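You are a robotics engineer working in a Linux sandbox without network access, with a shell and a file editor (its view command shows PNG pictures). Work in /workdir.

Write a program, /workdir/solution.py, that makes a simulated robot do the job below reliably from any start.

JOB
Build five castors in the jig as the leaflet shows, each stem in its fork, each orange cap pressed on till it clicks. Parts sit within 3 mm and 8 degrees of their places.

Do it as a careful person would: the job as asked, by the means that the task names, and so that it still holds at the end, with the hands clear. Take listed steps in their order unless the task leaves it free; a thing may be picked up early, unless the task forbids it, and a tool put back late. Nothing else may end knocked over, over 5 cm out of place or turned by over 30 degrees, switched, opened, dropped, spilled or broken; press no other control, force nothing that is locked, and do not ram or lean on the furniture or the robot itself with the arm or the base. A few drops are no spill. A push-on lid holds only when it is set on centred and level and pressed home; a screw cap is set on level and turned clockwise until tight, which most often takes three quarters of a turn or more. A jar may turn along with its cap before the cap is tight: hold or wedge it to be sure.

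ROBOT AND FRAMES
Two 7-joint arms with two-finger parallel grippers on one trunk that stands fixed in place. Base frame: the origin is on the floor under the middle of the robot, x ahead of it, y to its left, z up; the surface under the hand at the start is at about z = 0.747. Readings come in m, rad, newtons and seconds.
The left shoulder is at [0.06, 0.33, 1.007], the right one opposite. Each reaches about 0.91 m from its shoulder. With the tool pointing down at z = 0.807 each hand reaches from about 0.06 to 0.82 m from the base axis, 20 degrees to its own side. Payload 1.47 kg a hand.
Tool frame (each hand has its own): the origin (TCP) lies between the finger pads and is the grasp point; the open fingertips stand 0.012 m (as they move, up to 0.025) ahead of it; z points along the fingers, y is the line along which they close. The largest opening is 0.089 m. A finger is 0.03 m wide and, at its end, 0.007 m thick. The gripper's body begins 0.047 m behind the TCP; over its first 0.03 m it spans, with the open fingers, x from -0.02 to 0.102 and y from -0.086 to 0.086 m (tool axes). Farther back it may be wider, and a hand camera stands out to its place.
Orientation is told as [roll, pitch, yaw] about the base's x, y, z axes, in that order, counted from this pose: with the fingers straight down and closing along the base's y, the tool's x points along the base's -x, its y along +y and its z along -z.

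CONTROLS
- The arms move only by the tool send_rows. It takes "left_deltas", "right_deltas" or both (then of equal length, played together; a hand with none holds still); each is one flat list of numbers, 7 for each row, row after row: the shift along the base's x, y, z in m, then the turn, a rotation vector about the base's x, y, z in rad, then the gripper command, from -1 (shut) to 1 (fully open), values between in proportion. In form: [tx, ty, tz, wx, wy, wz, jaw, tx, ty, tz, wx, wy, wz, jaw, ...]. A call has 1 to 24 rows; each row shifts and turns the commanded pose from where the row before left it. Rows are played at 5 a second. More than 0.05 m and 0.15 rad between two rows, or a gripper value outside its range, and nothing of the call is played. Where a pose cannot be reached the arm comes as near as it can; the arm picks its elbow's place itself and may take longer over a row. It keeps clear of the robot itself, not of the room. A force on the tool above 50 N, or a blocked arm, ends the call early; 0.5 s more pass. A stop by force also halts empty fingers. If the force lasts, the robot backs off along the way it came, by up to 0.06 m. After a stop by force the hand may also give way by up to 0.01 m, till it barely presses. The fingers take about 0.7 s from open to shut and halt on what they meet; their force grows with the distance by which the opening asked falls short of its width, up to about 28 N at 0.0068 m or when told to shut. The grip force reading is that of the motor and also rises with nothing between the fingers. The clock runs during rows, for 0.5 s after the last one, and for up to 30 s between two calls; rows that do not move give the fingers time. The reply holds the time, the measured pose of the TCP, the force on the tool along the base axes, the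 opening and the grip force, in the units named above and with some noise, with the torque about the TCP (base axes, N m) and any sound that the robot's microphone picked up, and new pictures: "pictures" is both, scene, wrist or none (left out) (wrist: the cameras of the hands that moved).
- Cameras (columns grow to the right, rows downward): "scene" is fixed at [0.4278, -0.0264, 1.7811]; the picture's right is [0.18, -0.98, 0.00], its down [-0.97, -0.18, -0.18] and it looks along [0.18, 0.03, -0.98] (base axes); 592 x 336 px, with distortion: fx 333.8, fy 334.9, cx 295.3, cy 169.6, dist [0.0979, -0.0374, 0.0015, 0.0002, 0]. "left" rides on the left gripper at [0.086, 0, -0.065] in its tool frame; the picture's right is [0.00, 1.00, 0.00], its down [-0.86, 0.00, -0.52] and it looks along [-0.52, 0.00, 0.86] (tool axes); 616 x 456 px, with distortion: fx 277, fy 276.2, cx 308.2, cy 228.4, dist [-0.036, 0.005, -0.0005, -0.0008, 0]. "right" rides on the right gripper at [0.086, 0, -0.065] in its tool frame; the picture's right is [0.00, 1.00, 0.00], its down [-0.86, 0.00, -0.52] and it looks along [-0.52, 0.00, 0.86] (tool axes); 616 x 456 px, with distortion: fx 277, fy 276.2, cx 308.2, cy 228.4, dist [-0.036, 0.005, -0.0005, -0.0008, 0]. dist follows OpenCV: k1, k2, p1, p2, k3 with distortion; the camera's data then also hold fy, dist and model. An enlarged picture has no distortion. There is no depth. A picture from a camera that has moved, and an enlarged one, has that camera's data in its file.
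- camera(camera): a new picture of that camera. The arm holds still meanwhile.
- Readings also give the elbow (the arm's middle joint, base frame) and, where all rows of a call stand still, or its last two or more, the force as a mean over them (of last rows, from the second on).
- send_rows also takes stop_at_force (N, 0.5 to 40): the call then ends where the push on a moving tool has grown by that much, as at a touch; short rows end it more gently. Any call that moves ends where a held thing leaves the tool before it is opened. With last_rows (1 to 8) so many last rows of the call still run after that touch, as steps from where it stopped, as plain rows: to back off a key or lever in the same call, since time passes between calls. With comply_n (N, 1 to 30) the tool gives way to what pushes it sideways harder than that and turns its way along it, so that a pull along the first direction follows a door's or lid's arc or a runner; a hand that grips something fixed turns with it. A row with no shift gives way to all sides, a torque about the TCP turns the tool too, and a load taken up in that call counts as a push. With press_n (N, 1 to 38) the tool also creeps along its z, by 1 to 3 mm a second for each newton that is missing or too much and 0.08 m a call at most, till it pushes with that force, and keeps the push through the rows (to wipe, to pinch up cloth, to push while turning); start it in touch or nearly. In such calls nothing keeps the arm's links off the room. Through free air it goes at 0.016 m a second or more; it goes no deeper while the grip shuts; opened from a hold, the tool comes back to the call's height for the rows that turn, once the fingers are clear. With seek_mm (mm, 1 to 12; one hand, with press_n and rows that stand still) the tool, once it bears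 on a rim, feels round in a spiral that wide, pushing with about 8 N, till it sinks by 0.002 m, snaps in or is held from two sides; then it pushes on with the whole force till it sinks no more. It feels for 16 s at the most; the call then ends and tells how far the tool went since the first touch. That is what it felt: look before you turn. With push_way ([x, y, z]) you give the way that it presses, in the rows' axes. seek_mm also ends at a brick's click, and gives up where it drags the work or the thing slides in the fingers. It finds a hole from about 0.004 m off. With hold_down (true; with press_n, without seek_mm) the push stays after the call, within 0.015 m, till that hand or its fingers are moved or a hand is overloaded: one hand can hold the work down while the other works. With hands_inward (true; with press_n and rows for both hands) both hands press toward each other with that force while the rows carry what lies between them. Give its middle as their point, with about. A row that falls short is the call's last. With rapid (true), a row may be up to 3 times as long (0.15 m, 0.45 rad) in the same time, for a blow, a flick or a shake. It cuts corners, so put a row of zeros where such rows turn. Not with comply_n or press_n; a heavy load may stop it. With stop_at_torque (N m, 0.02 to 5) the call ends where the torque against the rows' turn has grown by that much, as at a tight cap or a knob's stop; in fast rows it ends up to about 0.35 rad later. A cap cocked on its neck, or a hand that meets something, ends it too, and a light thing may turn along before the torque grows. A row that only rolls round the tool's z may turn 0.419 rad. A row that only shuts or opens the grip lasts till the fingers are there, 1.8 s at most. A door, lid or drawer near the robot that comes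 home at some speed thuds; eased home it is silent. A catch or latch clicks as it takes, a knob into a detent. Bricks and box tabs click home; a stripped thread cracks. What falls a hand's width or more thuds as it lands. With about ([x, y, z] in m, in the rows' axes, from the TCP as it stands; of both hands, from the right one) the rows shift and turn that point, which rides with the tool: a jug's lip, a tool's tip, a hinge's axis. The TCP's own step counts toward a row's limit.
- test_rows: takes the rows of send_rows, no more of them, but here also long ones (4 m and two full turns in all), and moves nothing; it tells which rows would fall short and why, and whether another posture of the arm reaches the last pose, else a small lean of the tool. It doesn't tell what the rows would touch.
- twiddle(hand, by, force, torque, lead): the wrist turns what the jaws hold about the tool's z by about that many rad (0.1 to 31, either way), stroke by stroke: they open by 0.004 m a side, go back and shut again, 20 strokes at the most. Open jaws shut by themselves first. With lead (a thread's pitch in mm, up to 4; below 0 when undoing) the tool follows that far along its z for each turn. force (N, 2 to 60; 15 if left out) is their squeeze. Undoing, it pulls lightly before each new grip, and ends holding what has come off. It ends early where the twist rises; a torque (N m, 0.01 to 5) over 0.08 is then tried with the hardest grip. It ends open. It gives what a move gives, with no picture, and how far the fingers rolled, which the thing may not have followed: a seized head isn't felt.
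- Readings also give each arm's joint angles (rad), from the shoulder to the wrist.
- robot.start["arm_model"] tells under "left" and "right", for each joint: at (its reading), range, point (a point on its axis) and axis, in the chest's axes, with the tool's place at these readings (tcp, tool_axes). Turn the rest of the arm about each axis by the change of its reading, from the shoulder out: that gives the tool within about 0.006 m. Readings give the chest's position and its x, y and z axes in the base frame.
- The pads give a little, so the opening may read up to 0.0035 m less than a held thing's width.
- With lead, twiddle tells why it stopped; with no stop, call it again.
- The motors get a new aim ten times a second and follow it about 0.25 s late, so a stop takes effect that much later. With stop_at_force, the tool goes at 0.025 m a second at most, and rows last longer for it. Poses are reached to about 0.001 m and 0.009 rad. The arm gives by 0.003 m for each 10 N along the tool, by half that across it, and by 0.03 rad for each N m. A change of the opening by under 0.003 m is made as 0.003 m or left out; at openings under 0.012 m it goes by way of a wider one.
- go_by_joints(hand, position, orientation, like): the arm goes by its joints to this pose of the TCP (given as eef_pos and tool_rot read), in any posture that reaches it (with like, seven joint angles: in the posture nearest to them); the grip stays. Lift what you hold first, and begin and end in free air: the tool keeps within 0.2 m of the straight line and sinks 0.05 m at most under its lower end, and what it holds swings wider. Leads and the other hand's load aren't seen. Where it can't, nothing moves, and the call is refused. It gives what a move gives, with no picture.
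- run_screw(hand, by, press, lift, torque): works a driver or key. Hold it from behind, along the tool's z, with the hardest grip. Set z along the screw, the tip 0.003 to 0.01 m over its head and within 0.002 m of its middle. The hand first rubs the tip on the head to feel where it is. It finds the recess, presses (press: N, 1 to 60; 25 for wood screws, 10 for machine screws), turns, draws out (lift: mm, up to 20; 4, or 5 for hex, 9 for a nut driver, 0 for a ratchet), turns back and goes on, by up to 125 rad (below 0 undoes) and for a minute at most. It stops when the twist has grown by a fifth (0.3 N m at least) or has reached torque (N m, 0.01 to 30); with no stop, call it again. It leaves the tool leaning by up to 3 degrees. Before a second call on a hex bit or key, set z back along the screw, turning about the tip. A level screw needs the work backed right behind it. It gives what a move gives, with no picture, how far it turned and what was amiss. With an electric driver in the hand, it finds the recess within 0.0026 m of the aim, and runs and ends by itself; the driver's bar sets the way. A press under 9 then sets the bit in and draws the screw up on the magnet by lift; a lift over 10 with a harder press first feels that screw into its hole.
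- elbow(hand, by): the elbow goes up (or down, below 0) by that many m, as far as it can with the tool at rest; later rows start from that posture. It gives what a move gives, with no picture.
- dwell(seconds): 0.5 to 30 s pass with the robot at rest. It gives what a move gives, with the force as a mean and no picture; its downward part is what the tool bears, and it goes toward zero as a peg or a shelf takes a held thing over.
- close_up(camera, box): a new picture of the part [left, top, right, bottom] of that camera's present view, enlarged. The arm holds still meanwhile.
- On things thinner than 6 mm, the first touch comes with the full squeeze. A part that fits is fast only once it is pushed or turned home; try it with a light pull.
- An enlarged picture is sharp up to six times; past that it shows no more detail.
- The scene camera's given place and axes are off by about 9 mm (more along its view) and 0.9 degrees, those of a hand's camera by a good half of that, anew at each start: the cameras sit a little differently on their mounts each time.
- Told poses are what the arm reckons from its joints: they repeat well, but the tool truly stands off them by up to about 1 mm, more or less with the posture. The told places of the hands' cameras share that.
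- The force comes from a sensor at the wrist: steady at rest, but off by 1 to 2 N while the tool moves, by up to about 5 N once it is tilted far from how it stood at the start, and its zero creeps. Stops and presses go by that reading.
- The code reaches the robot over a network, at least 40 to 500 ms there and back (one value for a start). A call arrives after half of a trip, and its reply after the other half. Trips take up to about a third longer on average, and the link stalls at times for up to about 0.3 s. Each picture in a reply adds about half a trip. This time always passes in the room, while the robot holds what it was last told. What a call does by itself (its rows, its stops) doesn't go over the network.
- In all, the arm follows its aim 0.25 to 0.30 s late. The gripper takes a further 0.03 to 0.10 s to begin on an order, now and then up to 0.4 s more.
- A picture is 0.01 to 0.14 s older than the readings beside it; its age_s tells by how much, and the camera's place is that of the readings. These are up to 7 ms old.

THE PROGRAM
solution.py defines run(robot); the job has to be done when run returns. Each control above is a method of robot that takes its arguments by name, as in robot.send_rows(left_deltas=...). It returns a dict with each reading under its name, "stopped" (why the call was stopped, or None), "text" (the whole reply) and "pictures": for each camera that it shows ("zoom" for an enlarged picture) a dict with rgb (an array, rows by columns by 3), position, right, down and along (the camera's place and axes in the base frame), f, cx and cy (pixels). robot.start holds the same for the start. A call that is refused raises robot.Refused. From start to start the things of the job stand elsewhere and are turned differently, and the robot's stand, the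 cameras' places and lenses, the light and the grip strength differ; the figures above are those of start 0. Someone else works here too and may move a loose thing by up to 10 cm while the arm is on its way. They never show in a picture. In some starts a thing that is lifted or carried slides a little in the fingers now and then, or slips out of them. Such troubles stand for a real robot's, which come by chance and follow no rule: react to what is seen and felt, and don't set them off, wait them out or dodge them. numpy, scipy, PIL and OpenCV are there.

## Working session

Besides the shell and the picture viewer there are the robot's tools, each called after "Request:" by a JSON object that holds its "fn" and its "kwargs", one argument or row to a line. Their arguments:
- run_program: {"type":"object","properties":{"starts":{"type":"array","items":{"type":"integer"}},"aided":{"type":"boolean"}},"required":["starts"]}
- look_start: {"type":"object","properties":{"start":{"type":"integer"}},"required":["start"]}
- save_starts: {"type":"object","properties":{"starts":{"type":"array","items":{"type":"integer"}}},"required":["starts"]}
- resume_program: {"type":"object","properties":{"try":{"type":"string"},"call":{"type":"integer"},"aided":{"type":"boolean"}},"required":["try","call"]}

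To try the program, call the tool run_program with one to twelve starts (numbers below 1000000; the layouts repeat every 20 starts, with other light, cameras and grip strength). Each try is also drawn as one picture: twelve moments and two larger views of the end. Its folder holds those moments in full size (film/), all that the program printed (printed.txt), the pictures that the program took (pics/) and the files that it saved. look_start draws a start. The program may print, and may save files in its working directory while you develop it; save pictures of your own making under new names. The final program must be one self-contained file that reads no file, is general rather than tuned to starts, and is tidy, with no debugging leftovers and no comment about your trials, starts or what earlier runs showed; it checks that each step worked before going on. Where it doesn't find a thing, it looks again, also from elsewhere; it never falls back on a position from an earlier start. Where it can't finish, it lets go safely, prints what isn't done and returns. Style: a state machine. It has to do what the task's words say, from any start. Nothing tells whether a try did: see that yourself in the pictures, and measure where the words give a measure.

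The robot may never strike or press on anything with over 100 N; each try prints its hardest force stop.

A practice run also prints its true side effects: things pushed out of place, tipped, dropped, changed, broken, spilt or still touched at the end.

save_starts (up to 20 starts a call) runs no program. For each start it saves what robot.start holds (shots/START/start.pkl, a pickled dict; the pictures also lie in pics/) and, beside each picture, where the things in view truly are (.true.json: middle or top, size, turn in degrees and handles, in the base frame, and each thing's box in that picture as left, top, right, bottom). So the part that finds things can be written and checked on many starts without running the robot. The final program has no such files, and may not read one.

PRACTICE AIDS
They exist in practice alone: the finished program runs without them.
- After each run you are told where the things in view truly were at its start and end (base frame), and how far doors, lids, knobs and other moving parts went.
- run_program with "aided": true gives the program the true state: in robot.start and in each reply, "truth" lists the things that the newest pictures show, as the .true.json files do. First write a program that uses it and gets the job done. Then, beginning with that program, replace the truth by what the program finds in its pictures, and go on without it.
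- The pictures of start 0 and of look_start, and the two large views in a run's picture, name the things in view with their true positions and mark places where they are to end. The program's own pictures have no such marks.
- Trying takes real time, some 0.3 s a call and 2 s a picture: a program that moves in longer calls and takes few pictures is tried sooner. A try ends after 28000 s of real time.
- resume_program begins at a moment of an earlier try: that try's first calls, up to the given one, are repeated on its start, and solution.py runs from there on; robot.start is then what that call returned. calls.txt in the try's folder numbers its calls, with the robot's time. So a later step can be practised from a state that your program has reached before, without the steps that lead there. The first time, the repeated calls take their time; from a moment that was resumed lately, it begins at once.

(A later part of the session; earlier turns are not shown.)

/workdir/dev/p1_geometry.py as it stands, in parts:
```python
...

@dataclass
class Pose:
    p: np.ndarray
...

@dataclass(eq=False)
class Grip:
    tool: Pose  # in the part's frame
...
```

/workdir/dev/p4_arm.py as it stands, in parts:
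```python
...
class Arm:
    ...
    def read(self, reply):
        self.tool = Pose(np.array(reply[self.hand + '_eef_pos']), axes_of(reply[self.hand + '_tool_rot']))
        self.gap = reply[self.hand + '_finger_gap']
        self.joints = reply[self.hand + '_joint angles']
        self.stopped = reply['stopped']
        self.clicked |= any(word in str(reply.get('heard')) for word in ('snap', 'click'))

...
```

```bash
cd /workdir && cat dev/p6_job.py
```

```text
# ---------------------------------------------------------------------------
# The job
# ---------------------------------------------------------------------------

CALIBRATION_VIEWS = ((0.7, 0, 0.26), (0.7, 0.4, 0.21), (0.9, 0, 0.17), (2.1, 0.35, 0.22), (2.1, -0.3, 0.22),
                     (3.5, 0, 0.2))
# Places in the jig's frame; those that come in pairs are given for the left.
BOARD = np.array([0.11, 0.22, 0])
SEARCH_SPOTS = [np.array([x, y, 0]) for x in (-0.16, 0.02, 0.2) for y in (-0.22, 0, 0.22)]
FREE_SPOTS = [np.array([-0.17, y, 0]) for y in (0.04, -0.04, -0.12, 0.12)]
MEETING_POINT = np.array([-0.15, 0.02, 0.18])
STATION = np.array([0.31, 0.35])

SAFE_HEIGHT = 0.073
TOUCH = 5
MOST_SETBACKS = 25


class State(Enum):
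    PREPARE = auto()
    CALIBRATE = auto()
    CHOOSE = auto()
    SEARCH = auto()
    INSPECT = auto()
    APPROACH = auto()
    GRIP = auto()
    HAND_OVER = auto()
    PUT_DOWN = auto()
    CARRY = auto()
    INSERT = auto()
    RELEASE = auto()
    PRESS = auto()
    FINISH = auto()
    DONE = auto()


class Job:
    """The state machine: each state is a method that returns the next state."""

    def __init__(self, robot):
        self.robot = robot
        self.arms = [Arm(robot, 'right'), Arm(robot, 'left')]
        self.jig = None
        self.built = [0] * len(RINGS)  # how many parts each castor has
        self.loose = []                # the parts that are known to lie about
        self.pegs = []                 # the poses of the holders on which the bodies come
        self.unsearched = []           # places to look over when a part is missing
        self.suspects = []             # spots to look at closely then
        self.cleared = []              # spots where that showed nothing
        self.setbacks = 0
        self.part = self.seat = self.hold = None  # the part in work, its castor and the grip on it
        self.held = None               # its pose in the tool's frame
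        self.first_sight = None        # the same, as the camera showed it when it was taken
        self.attempts = 0
        self.place = None

    def run(self):
        state = State.PREPARE
        while state is not State.DONE:
            state = getattr(self, state.name.lower())()

    # What is known

    @property
    def wanted(self):
        return LEAFLET[min(self.built)]

    @property
    def open_seats(self):
        return [seat for seat, count in enumerate(self.built) if count == min(self.built)]

    @property
    def level(self):
        return self.arm.jig.p[2] - BOARD_BELOW_PLATE

    def seated(self, seat, kind):
        return Part(kind, self.arm.jig @ Pose.level(RINGS[seat] + UP * kind.seated))

    def stack(self, seat):
        return [self.seated(seat, kind) for kind in LEAFLET[:self.built[seat]]]

    def figures(self):
        """The shapes and poses of all that is known to stand on the table."""
        parts = self.loose + [part for seat in range(len(RINGS)) for part in self.stack(seat)]
        fittings = [(FORK_SHAPE, self.arm.jig @ Pose.level(ring)) for ring in RINGS]
        return [part.figure for part in parts] + fittings + [(PEG_SHAPE, peg) for peg in self.pegs]

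    def obstacles(self, part):
        rings = [self.arm.jig(RING_SHAPE[0].points + ring) for ring in RINGS]
        return np.vstack(rings + [pose(points_of(shape)) for shape, pose in self.figures() if pose is not part.pose])

    def note(self, part):
        self.loose = [old for old in self.loose if np.linalg.norm(old.pose.p - part.pose.p) > 0.018] + [part]

    def forget(self, part):
        self.loose = [other for other in self.loose if other is not part]

    def on_jig(self, point):
        return distance(self.jig(RINGS), point).min() < 0.07

    def seat_of(self, part):
        """The castor in which a part sits as it should, if any."""
        for seat in self.open_seats:
            goal = self.seated(seat, part.kind).pose
            turned = 0 if part.kind.round else abs(wrap(part.pose.yaw - goal.yaw))
            if np.linalg.norm(part.pose.p - goal.p) < 0.003 and part.pose.tilt < 0.07 and turned < 0.07:
                return seat
        return None

    def plan_search(self, point):
        places = [point] + sorted((self.jig(spot) for spot in SEARCH_SPOTS), key=lambda spot: distance(spot, point))
        self.unsearched = [(place, way) for way in (0.24, 0.19) for place in places]
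        self.suspects, self.cleared = [], []

    def setback(self, what, point, look_closely=False):
        """Gives up the part in work for now; it is to be found anew about the point."""
        print(f'{self.part.kind.name}: {what}')
        self.setbacks += 1
        self.forget(self.part)
        self.held = None
        self.plan_search(point)
        if look_closely:
            self.suspects.append(point)
        return State.CHOOSE

    def lost(self):
        self.arm.set_fingers(self.hold.opening)
        return self.setback('it slipped out of the fingers', self.arm.tool.p)

    def completed(self):
        kind = self.wanted
        self.built[self.seat] += 1
        if min(self.built) > LEAFLET.index(kind):
            self.plan_search(self.jig.p)
        return State.CHOOSE

    # Moving about

    def lowest(self, tool):
        """The height of the lowest point of the gripper and of what it holds."""
        points = gripper_points(0.02)
        if self.held is not None:
            points = np.vstack([points, Part(self.part.kind, self.held).points])
        return tool(points)[:, 2].min()

    def above(self, tool):
        """The pose over this one in which the gripper, and what it holds, clears all parts."""
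        safe = max([self.jig.p[2] + SAFE_HEIGHT] + [part.points[:, 2].max() + 0.012 for part in self.loose])
        return tool.raised(max(safe - self.lowest(tool), 0))

    def travel(self, target):
        arm = self.arm
        return arm.move(*arm.sweep(self.above(arm.tool), self.above(target)), settle=2)

    def use(self, arm):
        if arm is not self.arm:
            self.travel(self.arm.resting_pose())
            self.arm = arm

    def look_at(self, point, way, count):
        """Pictures of a point, taken by the hand on its side."""
        side = point[1] - self.jig.p[1]
        if abs(side) > 0.1:
            self.use(self.arms[int(side > 0)])
        self.arm.opening = FULL_OPENING
        views = []
        for tool in self.arm.viewpoints(np.r_[point[:2], self.jig.p[2]], way, count):
            self.travel(tool)
            views.append(self.arm.look())
        return views

    def survey(self, point, way):
        view, = self.look_at(point, way, 1)
        for part in find_parts(view, point, 0.24, self.level):
            if distance(self.arm.jig(RINGS), part.pose.p).min() > 0.04:
                self.note(part)
        return view

    # The states

    def prepare(self):
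        for arm in self.arms:
            arm.take_posture(arm.resting_pose())
        middle = np.array([0.55, 0, 0.75])
        self.jig = find_jig(View(self.robot.camera(camera='scene')['pictures']['scene']), middle, 0.3, [0.75])
        for aside in (0, -0.2, 0.2):
            if self.jig is None:
                point = middle + [0, aside, 0]
                self.arm.take_posture(self.arm.viewpoint(point, 0.7, 0, 0.35))
                self.jig = find_jig(self.arm.look(), point, 0.2, [0.75])
        return State.CALIBRATE if self.jig else State.FINISH

    def calibrate(self):
        """Finds out how a hand's camera sits, and where the jig stands for that arm."""
        arm = next(arm for arm in self.arms if arm.jig is None)
        self.use(arm)
        views = []
        for roll, lean, way in CALIBRATION_VIEWS:
            self.travel(arm.viewpoint(self.jig.p, roll + 0.3 * self.setbacks, lean, way))
            views.append(arm.look())
            if len(views) == 1:
                heights = self.jig.p[2] + np.arange(-0.03, 0.031, 0.01)
                self.jig = find_jig(views[0], self.jig.p, 0.06, heights) or self.jig
        mount, jig, share = calibrate(views, self.jig)
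        if share < 0.5:
            self.setbacks += 1
            return State.CALIBRATE if self.setbacks < 4 else State.FINISH
        arm.mount, arm.jig, self.jig = mount, jig, jig
        self.survey(jig(BOARD * [1, arm.side, 1]), 0.25)
        self.plan_search(jig.p)
        return State.CHOOSE if all(arm.jig for arm in self.arms) else State.CALIBRATE

    def choose(self):
        if min(self.built) == len(LEAFLET) or self.setbacks > MOST_SETBACKS:
            return State.FINISH
        parts = [part for part in self.loose if part.kind is self.wanted]
        search = State.INSPECT if self.suspects else State.SEARCH if self.unsearched else State.FINISH
        if len(parts) < len(self.open_seats) and search is not State.FINISH:
            return search
        parts.sort(key=lambda part: (not self.on_jig(part.pose.p), part.pose.p[0]))
        return State.APPROACH if any(self.plan(part) for part in parts) else search

    def plan(self, part):
        """Settles on an arm, a castor and a grip for the part, if there are any."""
        obstacles = self.obstacles(part)
        arms = sorted(self.arms, key=lambda arm: distance(arm.shoulder, part.pose.p))
        for rescue in (False, True):
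            for arm in arms:
                seats = sorted(self.open_seats, key=lambda seat: arm.side * self.jig(RINGS[seat])[1])
                for seat in seats[:1 if rescue else None]:
                    goal = self.seated(seat, part.kind)

                    def sequel(grip):
                        if rescue:
                            return rescue_effort(part.kind, grip)
                        return best_placing(arm, goal, grip.tool.inverse(), grip.opening, obstacles)[0]

                    grip = best_grip(arm, part, part.kind.grips + part.kind.rescue_grips * rescue, obstacles, sequel)[1]
                    if grip:
                        self.part, self.seat, self.hold = part, seat, grip
                        self.use(arm)
                        return True
        return False

    def search(self):
        point, way = self.unsearched.pop(0)
        view = self.survey(point, way)
        spots = blobs(view, self.wanted, point, 0.16, self.level, self.figures() * (self.wanted is not CAP))
        spots = [spot for spot in spots if np.all(np.abs(self.jig.inverse()(spot)[:2]) < STATION)]
        spots += [ring for ring in self.jig(RINGS[self.open_seats]) if distance(ring, point) < 0.05]
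        known = [part.pose.p for part in self.loose if part.kind is self.wanted]
        known += [self.jig(ring) for seat, ring in enumerate(RINGS) if self.wanted is CAP and seat not in self.open_seats]
        self.suspects = [spot for spot in spots if all(distance(spot, other) > 0.02 for other in known + self.cleared)]
        return State.CHOOSE

    def inspect(self):
        """Looks at a spot from three sides for the missing part, however it may lie."""
        kind, spot = self.wanted, self.suspects.pop(0)
        self.cleared.append(spot)
        views = self.look_at(spot, 0.2, 3)
        floors = self.level + np.array([0.004, 0.025, 0.05] if self.on_jig(spot) else [-0.002])
        found = locate(views, kind, spot, floors, self.level)
        found += [settle(views, kind, self.seated(seat, kind).pose, self.level)
                  for seat in self.open_seats if distance(self.jig(RINGS[seat]), spot) < 0.05]
        taken = np.array([pose.p for shape, pose in self.figures() if shape not in (FORK_SHAPE, PEG_SHAPE)] + [UP])
        found = [part for part in found if part.support > LIKELY and np.linalg.norm(taken - part.pose.p, axis=1).min() > 0.009]
        self.found = found
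        if found:
            self.part = max(found, key=lambda part: part.support)
            self.seat = self.seat_of(self.part)
            if self.seat is not None:
                self.arm.clicked = False
                return State.PRESS if kind is CAP else self.completed()
            self.note(self.part)
        return State.CHOOSE

    def approach(self):
        """Hovers over the part and takes its exact pose from two pictures."""
        arm, part = self.arm, self.part
        arm.opening = self.hold.opening
        hover = self.above(part.pose @ self.hold.tool)
        aside = max((hover.stepped(y=way) for way in (-0.05, 0.05)),
                    key=lambda tool: (arm.reaches(tool), -distance(tool.p, arm.tool.p)))
        views = []
        for tool in (aside, hover):
            arrived = self.travel(tool)
            views.append(arm.look())
        if not arrived:
            arm.take_posture(arm.resting_pose())
            return self.setback('the hand did not get there', part.pose.p)
        seen = examine(views, part, self.level)
        self.sight = seen.support, has_axle(views[-1], seen.pose)
        if seen.support < LIKELY:
            return self.setback('it is not where it was', part.pose.p)
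        part.pose = seen.pose
        if picking_effort(arm, part, self.hold, self.obstacles(part)) == math.inf:
            self.setbacks += 1
            return State.CHOOSE
        return State.GRIP

    def grip(self):
        arm, part = self.arm, self.part
        pick = part.pose @ self.hold.tool
        near = pick.stepped(z=-0.02)
        arm.move(self.above(near), near, pick, step=0.005, stop_at_force=TOUCH)
        if arm.tool.p[2] > pick.p[2] + 0.003:
            return self.setback('something is in the way', part.pose.p)
        arm.set_fingers(0)
        if not arm.holds(self.hold):
            arm.set_fingers(self.hold.opening)
            return self.setback('it is not between the fingers', part.pose.p)
        self.forget(part)
        if part.kind is BODY and part.pose.tilt < 0.01 and not self.on_jig(part.pose.p):
            self.pegs.append(part.pose)
        self.note_hold(part.pose)
        arm.move(arm.tool.raised(0.02), step=0.01)
        return State.CARRY if self.hold.slant < 0.6 else State.HAND_OVER

    def note_hold(self, pose):
        """Notes how the fingers have taken the part, which lay at the pose before they shut."""
        kind, view = self.part.kind, self.arm.look_between_fingers()
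        ways = [shift(pose.R[:, 0], 0.002), shift(pose.R[:, 1], 0.002)] + swivel(kind, pose, 0.1)
        self.held = view.tool.inverse() @ fit([view], kind.shape, pose, ways, widths=(10, 6, 4, 3)).pose
        self.first_sight = track(view, kind, self.held)
        self.attempts = 0

    def hand_over(self):
        """Turns a part the right way up by passing it to the other hand."""
        giver, kind = self.arm, self.part.kind
        taker = self.arms[giver is self.arms[0]]
        grip = self.hold.slant > 1.7 and taking_over(kind, self.held, self.hold.width)
        if not grip:
            return State.PUT_DOWN
        point = self.jig(MEETING_POINT)
        self.travel(Pose(point + [0, giver.side * 0.05, 0], giver.tool.R))
        taker.set_fingers(grip.opening)
        for roll in (0, 0.5, -0.5, 1.0, -1.0):
            pose = meeting(giver, self.held, grip, point).moved(spin([0, 1, 0], roll))
            ready = (giver.holds(self.hold) and giver.face_other_hand(pose @ self.held.inverse())
                     and taker.face_other_hand((pose @ grip.tool).stepped(x=-0.05, z=-0.06)))
            if ready:
                break
        if ready:
            views = [taker.look()]
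            taker.move((pose @ grip.tool).stepped(z=-0.04), step=0.02, settle=2)
            views.append(taker.look())
            pose = giver.tool @ self.held
            seen = fit(views, kind.shape, pose, any_way(kind, pose, 0.002, 0.01))
            self.seen = seen.support, pose.twist_to(seen.pose)
            pose = seen.pose if seen.support > 0.5 else pose
            take = pose @ grip.tool
            taker.move(take.stepped(z=-0.03), step=0.01, settle=1)
            taker.move(take, step=0.003, stop_at_force=3)
            taker.set_fingers(0)
        passed = ready and taker.holds(grip)
        leaver, keeper = (giver, taker) if passed else (taker, giver)
        leaver.set_fingers(self.hold.opening if passed else grip.opening)
        leaver.move(leaver.tool.stepped(z=-0.08), step=0.02)
        leaver.take_posture(leaver.resting_pose())
        if passed:
            self.arm, self.hold = taker, grip
            self.note_hold(pose)
        keeper.take_posture(Pose(point + [0, keeper.side * 0.05, 0], tool_axes(keeper.bearing(point) + 2, 0)))
        return State.CARRY if passed else State.PUT_DOWN

    def put_down(self):
        """Lays the part on the free table, as upright as the hand can hold it, to take it anew."""
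        arm = self.arm
        others = np.array([part.pose.p for part in self.loose] + [ORIGIN])
        spot = max((self.jig(spot * [1, -arm.side, 1]) for spot in FREE_SPOTS),
                   key=lambda spot: min(distance(others, spot).min(), 0.1))
        axes = tool_axes(arm.bearing(spot) + math.pi, righting(self.held)[0])
        tool = Pose(spot - axes @ self.held.p, axes)
        tool = tool.raised(self.level - self.lowest(tool))
        if arm.holds(self.hold) and self.travel(tool):
            arm.move(tool.raised(-0.02), step=0.005, stop_at_force=3)
        if not arm.holds(self.hold):
            return self.lost()
        arm.set_fingers(self.hold.opening + 0.01)
        spot = (arm.tool @ self.held).p
        arm.move(arm.tool.stepped(z=-0.04), step=0.01)
        return self.setback('laid down, to be taken anew', spot, look_closely=True)

    def carry(self):
        """Brings the part over its castor, and sees how it sits in the fingers and where the ring is."""
        arm, kind = self.arm, self.part.kind
        goal = self.seated(self.seat, kind)
        cost, tool = best_placing(arm, goal, self.held, self.hold.opening, self.obstacles(self.part))
        arrived = arm.holds(self.hold) and cost < math.inf and self.attempts < 2 and self.travel(tool)
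        if not arm.holds(self.hold):
            return self.lost()
        if not arrived:
            return State.PUT_DOWN
        self.attempts += 1
        view, before = arm.look_between_fingers(), self.first_sight
        now = track(view, kind, before.pose)
        if now.support < 0.8 * before.support:
            now = max(now, track(view, kind, before.pose, search=True), key=lambda part: part.support)
        corners = [view.project(view.tool(part.points)) for part in (before, now)]
        self.slide = np.linalg.norm(corners[0] - corners[1], axis=1).mean(), before.support, now.support, before.pose.twist_to(now.pose)
        if np.linalg.norm(corners[0] - corners[1], axis=1).mean() > 3:
            self.held, self.first_sight = now.pose @ before.pose.inverse() @ self.held, now
        carried = arm.tool @ self.held
        screens = [(kind.shape, carried)] + [part.figure for part in self.stack(self.seat)]
        ring = fit([arm.look()], RING_SHAPE, goal.pose.raised(-kind.seated), on_plane(0.0005), screens).pose
        self.place = Pose.level(ring.p + UP * kind.seated, carried.yaw if kind.round else ring.yaw) @ self.held.inverse()
        return State.INSERT

    def insert(self):
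        """Lowers the part till it bears, and feels for the way on if that comes too early."""
        arm, kind, place = self.arm, self.part.kind, self.place
        entry = place.raised(kind.travel + 0.004)
        over = place.raised(max(arm.tool.p[2], entry.p[2]) - place.p[2])
        arm.clicked = False
        if arm.move(over, entry, step=0.005, settle=1, stop_at_force=TOUCH):
            arm.move(entry, place.raised(-0.006), step=0.0025, stop_at_force=TOUCH)
        self.shorts = [arm.tool.p[2] - place.p[2]]
        for _ in range(2):
            if arm.holds(self.hold) and 0.003 < arm.tool.p[2] - place.p[2] < kind.travel + 0.003:
                arm.send([STILL] * 2, press_n=10, seek_mm=5, push_way=[0, 0, -1])
                self.shorts.append(arm.tool.p[2] - place.p[2])
        if not arm.holds(self.hold):
            return self.lost()
        if -0.005 < arm.tool.p[2] - place.p[2] < 0.004:
            return State.RELEASE
        arm.move(self.above(arm.tool), step=0.01)
        return State.CARRY

    def release(self):
        arm, kind = self.arm, self.part.kind
        arm.set_fingers(self.hold.opening)
        self.held = None
        self.travel(arm.tool)
        goal = self.seated(self.seat, kind)
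        self.part = refit([arm.look()], kind, goal.pose, 0.002)
        if self.part.support < 0.5:
            return self.setback('it does not seem to sit right', goal.pose.p, look_closely=True)
        return State.PRESS if kind is CAP else self.completed()

    def press(self):
        """Presses the cap home with the shut fingertips, harder each time, till it clicks."""
        arm = self.arm
        goal = self.seated(self.seat, CAP).pose
        top = Pose(goal.p + UP * (0.005 + fingertip(0)), tool_axes(arm.bearing(goal.p) + arm.roll(arm.tool), 0))
        self.force = 0
        if not arm.clicked:
            self.travel(top)
            arm.set_fingers(0)
            arm.move(top.raised(0.005), step=0.005, stop_at_force=TOUCH)
        for force in (20, 30, 40):
            if not arm.clicked:
                self.force = force
                arm.move(top.raised(-0.022), step=0.0015, stop_at_force=force)
        if arm.clicked:
            return self.completed()
        return self.setback('it has not clicked', goal.p, look_closely=True)

    def finish(self):
        if self.jig:
            self.travel(self.arm.resting_pose())
        for seat, count in enumerate(self.built):
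            if count < len(LEAFLET):
                print(f'Not done: castor {seat + 1} lacks its', ', '.join(kind.name for kind in LEAFLET[count:]))
        return State.DONE


def run(robot):
    Job(robot).run()
```

```bash
cd /workdir && cat dev/build.sh dev/xbuild.sh dev/rbuild.py dev/trace.py dev/harness.py dev/util.py dev/show.py dev/t11.py; ls runs/009_start26; ls /workdir
```

```text
cd /workdir
if [ "$1" = final ]; then cat dev/p[0-9]_*.py > solution.py; else cat dev/p[0-9]_*.py dev/trace.py dev/harness.py > solution.py; fi
python3 -c "exec(open('solution.py').read())"
cd /workdir
cat dev/p[0-9]_*.py dev/$1 dev/harness.py > solution.py
python3 -c "exec(open('solution.py').read())"
"""rbuild.py run call [extra code]: solution.py that takes up the state of that try at that call"""
import sys, pickle, glob, numpy as np
run, call = sys.argv[1], int(sys.argv[2]); extra = sys.argv[3] if len(sys.argv) > 3 else ''
L = pickle.load(open(f'/workdir/runs/{run}/log.pkl', 'rb')); arms = {}; last = None
for n, (_, _, r) in enumerate(L):
    for s, nx, note in r.get('notes', []):
        if note['jig']: arms[note['hand']] = (note['mount'], note['jig'])
        if n <= call: last = note
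def lit(x):
    if isinstance(x, np.ndarray): return 'np.array(%r)' % x.tolist()
    if isinstance(x, (list, tuple)): return '[' + ','.join(map(lit, x)) + ']'
    if isinstance(x, dict): return '{' + ','.join('%r:%s' % (k, lit(v)) for k, v in x.items()) + '}'
    return repr(x)
src = ''.join(open(f).read() for f in sorted(glob.glob('/workdir/dev/p[0-9]_*.py'))) + open('/workdir/dev/trace.py').read()
src += f'''
_A = {lit(arms)}
_N = {lit(last)}
KN = {{k.name: k for k in LEAFLET}}
def run(robot):
    s = Job(robot)
    for a in s.arms: a.mount, a.jig = _A[a.hand][0], Pose(*_A[a.hand][1])
    s.arm = [a for a in s.arms if a.hand == _N['hand']][0]; s.jig = s.arm.jig; s.built = _N['built']
    s.loose = [Part(KN[k], Pose(p, R)) for k, p, R in _N.get('loose', [])]; s.pegs = [Pose(*p) for p in _N.get('pegs', [])]
    s.plan_search(s.arm.tool.p); state = State.CHOOSE; stop = lambda: False
    {extra}
    while state is not State.DONE and not stop():
        state = getattr(s, state.name.lower())()
'''
open('/workdir/solution.py', 'w').write(src + open('/workdir/dev/harness.py').read())
exec(open('/workdir/solution.py').read())

def _wrapstate(name):
    f = getattr(Job, name)
    def g(s):
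        out = f(s); n = len(PROXY.log) - 1
        try:
            PROXY.log[-1][2].setdefault('notes', []).append((name, out.name, dict(kind=s.part and s.part.kind.name, seat=s.seat, hand=s.arm.hand, built=list(s.built),
                pose=s.part and (s.part.pose.p, s.part.pose.R), held=s.held and (s.held.p, s.held.R), mount=s.arm.mount, jig=s.arm.jig and (s.arm.jig.p, s.arm.jig.R),
                loose=[(p.kind.name, p.pose.p, p.pose.R) for p in s.loose], pegs=[(p.p, p.R) for p in s.pegs], cleared=list(s.cleared))))
            _say(s, name, out, n)
        except Exception as e: print('trace', name, repr(e))
        return out
    setattr(Job, name, g)
_line = []
def _odd():
    for e in PROXY.log[::-1]:
        if e[2].get('truth'): return [(t['name'][:7], t['centre'], t['tilt']) for t in e[2]['truth'] if t['tilt'] > 3]
def _pp(p): return '%s %s t%d s%.2f' % (p.kind.name[0], np.round(p.pose.p * 1e3).astype(int), np.degrees(p.pose.tilt), p.support)
def _say(s, name, out, n):
    if name == 'calibrate' and out is State.CHOOSE:
        print('jig', *[(a.hand[0], np.round(a.jig.p * 1e3, 1).tolist()) for a in s.arms], ''.join(sorted(p.kind.name[0] for p in s.loose)))
    if name == 'search': print('  search #%d' % n, ''.join(sorted(p.kind.name[0] for p in s.loose)), [np.round(p[:2] * 1e3).astype(int).tolist() for p in s.suspects], _odd())
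    if name == 'inspect': print('  inspect #%d' % n, np.round(s.cleared[-1][:2] * 1e3), [_pp(p) for p in sorted(s.found, key=lambda p: -p.support)[:2]], _odd(), s.built)
    if name == 'approach':
        _line[:] = ['#%d %s%s%d' % (n, s.arm.hand[0].upper(), s.part.kind.name[0], s.seat)] + ['l%.2f' % s.hold.slant] * (s.hold.slant > 0.01) + ['s%.2f' % s.sight[0]]
        if s.part.pose.tilt > 0.01 or abs(s.part.pose.p[2] - s.level - s.part.kind.rest) > 1e-4: _line.append('t%d z%.1f' % (np.degrees(s.part.pose.tilt), 1e3 * (s.part.pose.p[2] - s.level - s.part.kind.rest)))
        if out is not State.GRIP: print('  ', *_line, out.name)
    if name == 'hand_over': print('  ', *_line, 'hand over #%d' % n, out.name, getattr(s, 'seen', None))
    if name == 'carry' and out is State.INSERT and s.slide[0] > 3:
        _line.append('sl%.1f %.2f/%.2f %s' % (*s.slide[:3], np.round(s.slide[3] * 1e3).astype(int)))
    if name == 'insert':
        _line.append('sh' + '>'.join('%.1f' % (x * 1e3) for x in s.shorts))
        if out is not State.RELEASE: print('  ', *_line, out.name, '#%d' % n)
    if name == 'press': print(*_line, 'F%d %s' % (s.force, s.arm.clicked))
    if name == 'release':
        _line.append('v%.2f' % s.part.support)
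        if out is not State.PRESS: print(*_line)
for _s in State:
    if hasattr(Job, _s.name.lower()): _wrapstate(_s.name.lower())


# ---- development harness (not part of the solution) ----
import pickle as _pickle, time as _time
np.set_printoptions(precision=4, suppress=True, linewidth=200)
class _Proxy:
    def __init__(s, robot):
        s._r, s.start, s.Refused, s.log = robot, robot.start, robot.Refused, []
        s.log.append(('start', {}, robot.start))
    def __getattr__(s, name):
        def call(**kw):
            try:
                r = getattr(s._r, name)(**kw)
            except s.Refused as e:
                s.log.append((name, kw, {'refused': str(e)})); print('   REFUSED', name, str(e)[:200]); raise
            keep = dict(r); keep['pictures'] = {c: {k: (cv2.imencode('.png', np.asarray(v))[1] if k == 'rgb' else v) for k, v in p.items()} for c, p in (r.get('pictures') or {}).items()}
            s.log.append((name, kw, keep))
            ex = [l for l in r['text'].split('\n') if not l.startswith(('left_', 'right_', 'chest', 't:')) and 'allow' not in l and 'as much as was asked' not in l and 'stops so far' not in l]
            ex = [l for l in ex if l != 'heard: snap']
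            if ex and name not in ('camera', 'close_up'): print('   #%d t%s %s' % (len(s.log) - 1, r.get('t'), ' | '.join(ex)[:170]))
            return r
        return call
_run = run
def run(robot):
    global PROXY
    PROXY = _Proxy(robot)
    import contextlib, traceback
    with open('out.txt', 'w', buffering=1) as f, contextlib.redirect_stdout(f):
        try:
            _run(PROXY)
        except Exception:
            print(traceback.format_exc()); raise
        finally:
            _pickle.dump(PROXY.log, open('log.pkl', 'wb'))
import sys, pickle, glob, time
sys.path.insert(0,'/workdir/dev')
from mont import mont
for _f in sorted(glob.glob('/workdir/dev/p[0-9]_*.py')): exec(compile(open(_f).read(), _f, 'exec'))
np.set_printoptions(precision=4, suppress=True, linewidth=200)
def load(run):
    out = []
    for h, r in pickle.load(open(f'/workdir/runs/{run}/log.pkl', 'rb')):
        for c, p in (r.get('pictures') or {}).items():
            if r['t'] > 0: out.append((h, c, p, r))
    return out
def mkview(d, mount):
    h,c,p,r=d
    v=View(p, Pose(np.array(r[h+'_eef_pos']), Rotation.from_euler('xyz', r[h+'_tool_rot']).as_matrix()@TOOL_DOWN), r[h+'_finger_gap'], mount); v.rgb=np.asarray(p['rgb']); v.r=r
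    return v
def overlay(v, items, half=90, k=2, at=None, screens=()):
    c=v.project(items[0][1].p if at is None else at)
    M=np.array([[k,0,k*(half-c[0])],[0,k,k*(half-c[1])]],float)
    im=cv2.warpAffine((255*(v.rgb/255.)**0.7).astype(np.uint8),M,(int(2*half*k),int(2*half*k)),flags=cv2.INTER_CUBIC)
    for shape,pose in items:
        e=Edges(v,shape,pose,screens).snap(pose,2)
        for u,g in zip(v.project(pose(e.points)),e.found&(abs(e.offset)<1.2)):
            q=M@np.r_[u,1]; cv2.circle(im,(int(round(q[0])),int(round(q[1]))),1,(0,255,0) if g else (255,0,0),-1)
    return im
def load2(run):
    """list of dicts: n, hand, pic, tool, gap, truth, t"""
    out=[]; last=None; truth=None
    for n,(name,kw,r) in enumerate(pickle.load(open(f'/workdir/runs/{run}/log.pkl','rb'))):
        if 'left_eef_pos' in r: last=r
        truth=r.get('truth') or truth
        if n==0: continue
        for c,p in (r.get('pictures') or {}).items():
            h=kw.get('camera',c)
            if h=='scene': continue
            out.append(dict(n=n,hand=h,zoom=c=='zoom',pic=p,r=last,truth=truth))
    return out
def mk(d,mount=np.zeros(6)):
    p=dict(d['pic']); p['rgb']=cv2.imdecode(p['rgb'],1); r=d['r']; h=d['hand']
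    v=View(p,Pose(np.array(r[h+'_eef_pos']),axes_of(r[h+'_tool_rot'])),r[h+'_finger_gap'],mount); v.rgb=p['rgb']; return v
def events(run):
    """yield (state, next, note, d) with d the newest picture"""
    L=pickle.load(open(f'/workdir/runs/{run}/log.pkl','rb')); D={d['n']:d for d in load2(run)}; cur=None; out=[]; last=None; truth=None
    for n,(name,kw,r) in enumerate(L):
        cur=D.get(n,cur); truth=r.get('truth') or truth
        if 'left_eef_pos' in r: last=r
        for s,nx,note in r.get('notes',[]): out.append(dict(state=s,next=nx,n=n,d=cur,r=last,truth=truth,**note))
    return out
TN={'axle wheel':'axle wheel','body':'castor body','plain wheel':'plain wheel','cap':'axle cap'}
KN={k.name:k for k in LEAFLET}
def truepose(truth,kind,near):
    ts=[t for t in truth if t['name']==TN[kind]]
    if not ts: return None,None
    def P(t):
        Q=Pose.level(t['centre'],np.radians(t['yaw']+90))
        Q.p=Q({'axle wheel':[0,0,-0.0205],'body':[-0.0205,-0.0015,0]}.get(kind,[0,0,0])); return Q
    t=min(ts,key=lambda t:np.linalg.norm(P(t).p-near))
    return (P(t),t) if np.linalg.norm(P(t).p-near)<0.03 else (None,None)
Kind.__repr__=lambda s:s.name
import pickle,sys,numpy as np
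L=pickle.load(open(f'/workdir/runs/{sys.argv[1]}/log.pkl','rb')); h=sys.argv[2]
for n in range(int(sys.argv[3]),min(int(sys.argv[4]),len(L))):
    name,kw,r=L[n]
    if h+'_eef_pos' in r and name!='camera': print(n,name[:4],r['t'],r[h+'_eef_pos'],r[h+'_tool_rot'],r[h+'_finger_gap'],r[h+'_force'],r[h+'_torque'],len(kw.get(h+'_deltas',[]))//7,kw.get('press_n',''),r.get('heard',''),(r['stopped'] or '')[10:16],[x[0] for x in r.get('notes',[])] or '')
    else: print(n,name,[(t['centre'],t['yaw'],t['tilt']) for t in r.get('truth',[]) if len(sys.argv)>5 and sys.argv[5] in t['name']],[x[0] for x in r.get('notes',[])] or '')
from util import *
ims=[]
for a in sys.argv[2:]:
    run,ns=a.split(':'); D={d['n']:d for d in load2(run)}
    for n in ns.split(','):
        im=mk(D[int(n)]).rgb; im=cv2.resize((255*(im/255.)**0.75).astype(np.uint8),(616,456)); cv2.putText(im,run[-2:]+'#'+n,(5,20),0,0.7,(255,255,0),2); ims.append(im)
from PIL import Image
c=2 if len(ims)<=4 else 3
while len(ims)%c: ims.append(ims[0]*0)
Image.fromarray(np.vstack([np.hstack(ims[i:i+c]) for i in range(0,len(ims),c)])).save('/tmp/'+sys.argv[1]+'.png')
calls.txt
film
film.png
log.pkl
out.txt
pics
printed.txt
solution.py
dev
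pics
runs
shots
solution.py
start0
```

View /workdir/start0/pics/000_scene.png

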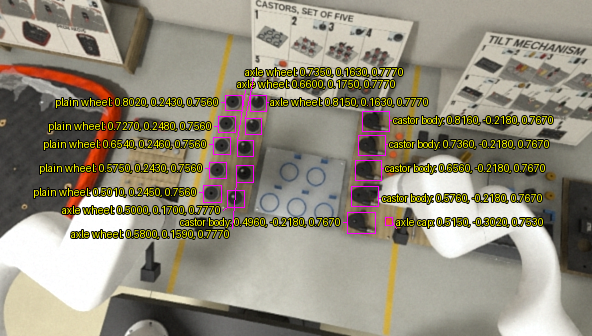

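```bash
cd /workdir && python3 dev/show.py 009_start26 right 118 132 body; cat runs/009_start26/out.txt | head -30
```

```text
118 send 204.6 [0.5083, 0.0679, 0.85] [-0.002, 0.0, 2.177] 0.0665 [-0.1, -0.2, -0.1] [0.03, -0.01, -0.02] 5    
119 camera [([0.525, 0.067, 0.777], -90.0, 0), ([0.576, -0.218, 0.767], -180.0, 0), ([0.656, -0.218, 0.767], -180.0, 0), ([0.736, -0.218, 0.767], -180.0, 0), ([0.816, -0.218, 0.767], -180.0, 0)] ['release', 'choose']
120 send 208.6 [0.5772, -0.2012, 0.8507] [0.003, 0.0, 0.601] 0.0665 [-0.3, 0.0, 0.1] [0.01, -0.05, -0.01] 16    
121 camera [([0.525, 0.067, 0.777], -90.0, 0), ([0.576, -0.218, 0.767], -180.0, 0), ([0.656, -0.218, 0.767], -180.0, 0), ([0.736, -0.218, 0.767], -180.0, 0), ([0.816, -0.218, 0.767], -180.0, 0)] ['approach']
122 send 212.5 [0.5766, -0.2014, 0.7829] [0.002, 0.0, 0.601] 0.0665 [-0.3, -0.2, 0.4] [0.03, -0.03, -0.01] 15    
123 send 214.1 [0.5765, -0.2013, 0.783] [0.002, 0.002, 0.594] 0.0516 [-0.3, -0.1, 0.2] [0.02, -0.05, -0.02] 1    
124 close_up [([0.525, 0.067, 0.777], -90.0, 0), ([0.576, -0.218, 0.767], -180.0, 1), ([0.656, -0.218, 0.767], -180.0, 0), ([0.736, -0.218, 0.767], -180.0, 0), ([0.816, -0.218, 0.767], -180.0, 0)] ['grip']
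125 send 215.6 [0.5761, -0.2014, 0.8025] [0.004, 0.002, 0.594] 0.0516 [-0.5, 0.0, -0.4] [0.01, -0.07, -0.01] 3    
126 send 217.3 [0.5842, -0.1523, 0.8581] [0.0, 0.002, 0.933] 0.0 [-0.5, -0.1, -0.1] [0.03, -0.06, -0.02] 17    row 5 
127 send 218.8 [0.5843, -0.1528, 0.8581] [-0.002, 0.002, 0.932] 0.066 [-0.3, -0.1, -0.1] [0.02, -0.04, -0.01] 1    ['carry']
128 send 220.6 [0.6058, -0.129, 0.8892] [0.0, 0.2, 0.826] 0.0888 [-0.4, -0.1, 0.1] [0.02, -0.05, 0.0] 5    
129 camera [([0.525, 0.067, 0.777], -90.0, 0), ([0.556, -0.21, 0.764], 116.0, 165), ([0.656, -0.218, 0.767], -180.0, 0), ([0.736, -0.218, 0.767], -180.0, 0), ([0.816, -0.218, 0.767], -180.0, 0)] 
130 send 226.8 [0.5735, -0.1226, 0.8892] [0.005, 0.203, 1.927] 0.0888 [-0.2, 0.0, 0.5] [0.01, -0.02, 0.0] 12    
131 camera [([0.525, 0.067, 0.777], -90.0, 0), ([0.556, -0.21, 0.764], 116.0, 165), ([0.656, -0.218, 0.767], -180.0, 0), ([0.736, -0.218, 0.767], -180.0, 0), ([0.816, -0.218, 0.767], -180.0, 0)] ['look_around', 'choose']
jig ('r', [546.8, -19.6, 752.4]) ('l', [546.7, -20.0, 752.3]) aaaaabbbbcccccppppp
#35 a0 l0.00 s0.87 ax1.08 sl1.4 0.83/0.90 [-0.4  0.1 -0. ] sh2.1 v0.91
#49 a3 l0.00 s0.85 ax0.89 sl2.5 0.79/0.91 [ 0.7 -0.1  0.1] sh0.0 v0.84
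#63 a1 l0.00 s0.89 ax0.76 sl2.0 0.84/0.91 [-0.3 -0.3 -0.1] sh1.9 v0.85
#77 a4 l0.08 s0.84 ax0.87 sl2.3 0.90/0.93 [0.5 0.1 0.1] sh0.2 v0.82
#91 a2 l0.28 s0.78 ax0.85 sl0.3 0.89/0.96 [ 0.1  0.  -0.2] sh0.0 v0.85
#107 b2 l0.00 s0.90 ax0.17 sl1.5 0.78/0.82 [-0.1 -0.1 -0.1] sh0.2 v0.79
   #126 t217.3 stopped in row 5 (right hand): the held thing left the tool; the commanded pose is now the measured one
body: it slipped out of the fingers
   around #131 [1, 1, 2, 1, 1] [('castor ', [0.556, -0.21, 0.764], 165)]
#133 b4 l0.00 s0.87 ax0.16 sl1.5 0.87/0.79 [ 0.3 -0.1 -0.5] sh0.1 v0.69
#147 b1 l0.00 s0.89 ax0.18 sl0.6 0.82/0.88 [ 0.1 -0.1 -0.2] sh0.2 v0.67
#161 b3 l0.28 s0.85 ax0.41 sl2.9 0.85/0.77 [ 0.6 -0.2 -0.5] sh-0.1 v0.45
search #175 cccccppppp
search #179 cccccppppp
search #181 cccccppppp
search #185 cccccppppp
search #185 cccccppppp
Not done: castor 1 lacks its body, plain wheel, cap
Not done: castor 2 lacks its plain wheel, cap
Not done: castor 3 lacks its plain wheel, cap
Not done: castor 4 lacks its plain wheel, cap
Not done: castor 5 lacks its plain wheel, cap
```

```bash
cd /workdir && sed -i 's/^@dataclass\nclass Outline/X/' dev/p1_geometry.py && python3 - <<'E'
import re
p='dev/p1_geometry.py'; s=open(p).read()
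s=s.replace("@dataclass\nclass Outline","@dataclass(eq=False)\nclass Outline").replace("@dataclass\nclass Pose","@dataclass(eq=False)\nclass Pose")
open(p,'w').write(s)
E
python3 dev/rbuild.py 009_start26 127 's.pegs=[Pose.level([0.495+0.08*k,-0.1975,0.767],np.radians(-90)) for k in (0,1)]; stop = lambda: min(s.built)>=2 or s.setbacks>3' && echo ok
```

```text
ok
```

Request:
{"fn": "resume_program", "kwargs": {
  "try": "009_start26",
  "call": 127,
  "aided": true
}}

```text
start 26: the program ran to its end; ended at 820 s after 166 calls; force stops 0; side effects: none; picture: runs/012_start26/film.png
truly, at the start (base frame, m): axle wheel middle [0.503, 0.153, 0.777], turned -91.0 degrees; castor body middle [0.496, -0.218, 0.767], turned -180.0 degrees; plain wheel middle [0.5, 0.239, 0.756], turned -92.0 degrees; axle wheel middle [0.573, 0.153, 0.777], turned -89.0 degrees; castor body middle [0.576, -0.218, 0.767], turned -180.0 degrees; plain wheel middle [0.57, 0.242, 0.756], turned -99.0 degrees; axle wheel middle [0.67, 0.162, 0.777], turned -90.0 degrees; castor body middle [0.656, -0.218, 0.767], turned -180.0 degrees; plain wheel middle [0.66, 0.238, 0.756], turned -94.0 degrees; axle wheel middle [0.747, 0.16, 0.777], turned -85.0 degrees; castor body middle [0.736, -0.218, 0.767], turned -180.0 degrees; plain wheel middle [0.734, 0.24, 0.756], turned -72.0 degrees; axle wheel middle [0.815, 0.163, 0.777], turned -90.0 degrees; castor body middle [0.816, -0.218, 0.767], turned -180.0 degrees; plain wheel middle [0.816, 0.252, 0.756], turned -84.0 degrees; axle cap middle [0.543, -0.291, 0.753], turned -102.0 degrees
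truly, at the end (base frame, m): axle wheel middle [0.505, -0.105, 0.781], turned -115.0 degrees; castor body middle [0.525, 0.067, 0.777], turned -90.0 degrees; plain wheel middle [0.5, 0.239, 0.756], turned -92.0 degrees; axle wheel middle [0.61, -0.063, 0.781], turned -105.0 degrees; castor body middle [0.556, -0.21, 0.764], turned 116.0 degrees; plain wheel middle [0.57, 0.242, 0.756], turned -99.0 degrees; axle wheel middle [0.505, -0.02, 0.781], turned -114.0 degrees; castor body middle [0.656, -0.218, 0.767], turned -180.0 degrees; plain wheel middle [0.66, 0.238, 0.756], turned -94.0 degrees; axle wheel middle [0.61, 0.022, 0.781], turned -100.0 degrees; castor body middle [0.736, -0.218, 0.767], turned -180.0 degrees; plain wheel middle [0.734, 0.24, 0.756], turned -72.0 degrees; axle wheel middle [0.505, 0.066, 0.781], turned -98.0 degrees; castor body middle [0.816, -0.218, 0.767], turned -180.0 degrees; plain wheel middle [0.816, 0.252, 0.756], turned -84.0 degrees; axle cap middle [0.543, -0.291, 0.753], turned -102.0 degrees
```

```bash
cd /workdir && cut -c1-260 runs/012_start26/out.txt | head -70
```

```text
  search #2 bc [[562, -205], [744, -195], [634, 3], [670, -177], [628, -87], [534, -39], [648, -233]] [('castor ', [0.556, -0.21, 0.764], 165)]
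  inspect #8 [ 562. -205.] ['b [ 539 -218  759] t166 s0.69'] [('castor ', [0.556, -0.21, 0.764], 165)] [1, 1, 2, 1, 1]
   #9 t246.4 right hand out of reach, approached as far as the arm can: row 14 (row 14: the arm is stretched; short by 0.006 m and 0.105 rad)
   #10 t247.7 right hand out of reach, approached as far as the arm can: row 2 (row 2: the arm is stretched; short by 0.008 m and 0.122 rad)
   #12 t248.9 right hand out of reach, approached as far as the arm can: row 2 (row 2: the arm is stretched; short by 0.004 m and 0.105 rad)
   #13 t250.1 right hand out of reach, approached as far as the arm can: row 1 (row 1: the arm is stretched; short by 0.004 m and 0.07 rad)
  inspect #16 [ 744. -195.] [] [('castor ', [0.556, -0.21, 0.764], 165)] [1, 1, 2, 1, 1]
   #17 t263.7 right hand out of reach, approached as far as the arm can: row 7 (row 7: the arm is stretched; short by 0.005 m and 0.087 rad)
   #20 t266.8 right hand out of reach, approached as far as the arm can: row 2 (row 2: the arm is stretched; short by 0.002 m and 0.105 rad)
   #21 t267.8 right hand out of reach, approached as far as the arm can: row 1 (row 1: the arm is stretched; short by 0.003 m and 0.122 rad)
  inspect #24 [634.   3.] [] [('castor ', [0.556, -0.21, 0.764], 165)] [1, 1, 2, 1, 1]
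   #25 t291.9 right hand out of reach, approached as far as the arm can: row 10 (row 10: the arm is stretched; short by 0.005 m and 0.105 rad)
   #26 t294.5 right hand out of reach, approached as far as the arm can: row 6 (row 6: the arm is stretched; short by 0.003 m and 0.07 rad)
   #28 t295.7 right hand out of reach, approached as far as the arm can: row 2 (row 2: the arm is stretched; short by 0.005 m and 0.122 rad)
   #29 t296.7 right hand out of reach, approached as far as the arm can: row 2 (row 2: the arm is stretched; short by 0.003 m and 0.07 rad)
  inspect #32 [ 670. -177.] [] [('castor ', [0.556, -0.21, 0.764], 165)] [1, 1, 2, 1, 1]
   #33 t311.6 right hand out of reach, approached as far as the arm can: row 12 (row 12: the arm is stretched; short by 0.003 m and 0.105 rad)
   #36 t314.8 right hand out of reach, approached as far as the arm can: row 4 (row 4: the arm is stretched; short by 0.0 m and 0.122 rad)
  inspect #40 [628. -87.] [] [('castor ', [0.556, -0.21, 0.764], 165)] [1, 1, 2, 1, 1]
  inspect #47 [534. -39.] [] [('castor ', [0.556, -0.21, 0.764], 165)] [1, 1, 2, 1, 1]
  inspect #55 [ 648. -233.] [] [('castor ', [0.556, -0.21, 0.764], 165)] [1, 1, 2, 1, 1]
  search #58 bbbccccc [[541, -368], [649, -166], [569, -166]] [('castor ', [0.556, -0.21, 0.764], 165)]
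  inspect #64 [ 541. -368.] [] [('castor ', [0.556, -0.21, 0.764], 165)] [1, 1, 2, 1, 1]
  inspect #72 [ 649. -166.] [] [('castor ', [0.556, -0.21, 0.764], 165)] [1, 1, 2, 1, 1]
  inspect #79 [ 569. -166.] [] [('castor ', [0.556, -0.21, 0.764], 165)] [1, 1, 2, 1, 1]
  search #82 bbbccccc [[537, 40], [609, 114], [495, 104], [589, -80], [655, 108], [625, -40]] [('castor ', [0.556, -0.21, 0.764], 165)]
  inspect #89 [537.  40.] [] [('castor ', [0.556, -0.21, 0.764], 165)] [1, 1, 2, 1, 1]
  inspect #98 [609. 114.] [] [('castor ', [0.556, -0.21, 0.764], 165)] [1, 1, 2, 1, 1]
  inspect #105 [495. 104.] [] [('castor ', [0.556, -0.21, 0.764], 165)] [1, 1, 2, 1, 1]
   #111 t634.1 left hand out of reach, approached as far as the arm can: row 16 (row 16: the arm is stretched; short by 0.002 m and 0.105 rad)
   #112 t634.9 left hand out of reach, approached as far as the arm can: row 1 (row 1: the arm is stretched; short by 0.003 m and 0.122 rad)
  inspect #113 [589. -80.] [] [('castor ', [0.556, -0.21, 0.764], 165)] [1, 1, 2, 1, 1]
   #118 t668.7 left hand out of reach, approached as far as the arm can: row 19 (row 19: the arm is stretched; short by 0.002 m and 0.087 rad)
   #119 t669.6 left hand out of reach, approached as far as the arm can: row 1 (row 1: the arm is stretched; short by 0.003 m and 0.105 rad)
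  inspect #120 [655. 108.] [] [('castor ', [0.556, -0.21, 0.764], 165)] [1, 1, 2, 1, 1]
   #125 t691.4 left hand out of reach, approached as far as the arm can: row 16 (row 16: the arm is stretched; short by 0.002 m and 0.105 rad)
   #126 t692.2 left hand out of reach, approached as far as the arm can: row 1 (row 1: the arm is stretched; short by 0.002 m and 0.122 rad)
  inspect #127 [625. -40.] [] [('castor ', [0.556, -0.21, 0.764], 165)] [1, 1, 2, 1, 1]
  search #130 bbbbccccc [[729, -232], [809, -234], [717, -360], [681, -84], [587, -192], [781, -358]] [('castor ', [0.556, -0.21, 0.764], 165)]
   #134 Rb4 l2.54 s0.65 t156 z-5.0 CHOOSE
body: it is not where it was
   #139 Rb4 l2.64 s0.59 t156 z-5.0 CHOOSE
  search #141 bbbccccc [[562, -199], [540, -223], [648, -233]] [('castor ', [0.556, -0.21, 0.764], 165)]
  inspect #147 [ 562. -199.] ['b [ 538 -219  759] t166 s0.65', 'b [ 538 -219  758] t167 s0.61'] [('castor ', [0.556, -0.21, 0.764], 165)] [1, 1, 2, 1, 1]
   #148 t778.8 right hand out of reach, approached as far as the arm can: row 14 (row 14: the arm is stretched; short by 0.002 m and 0.105 rad)
   #149 t779.6 right hand out of reach, approached as far as the arm can: row 1 (row 1: the arm is stretched; short by 0.001 m and 0.122 rad)
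   #151 t780.8 right hand out of reach, approached as far as the arm can: row 2 (row 2: the arm is stretched; short by 0.003 m and 0.122 rad)
   #152 t781.7 right hand out of reach, approached as far as the arm can: row 1 (row 1: the arm is stretched; short by 0.003 m and 0.105 rad)
body: the hand did not get there
   #154 Rb4 l2.33 s0.59 t166 z-8.4 CHOOSE
  search #156 bbbccccc [[540, -223], [562, -199], [628, -241]] [('castor ', [0.556, -0.21, 0.764], 165)]
  inspect #162 [ 540. -223.] ['b [ 538 -218  759] t165 s0.75'] [('castor ', [0.556, -0.21, 0.764], 165)] [1, 1, 2, 1, 1]
   #166 Rb4 l2.60 s0.62 t166 z-9.0 CHOOSE
```

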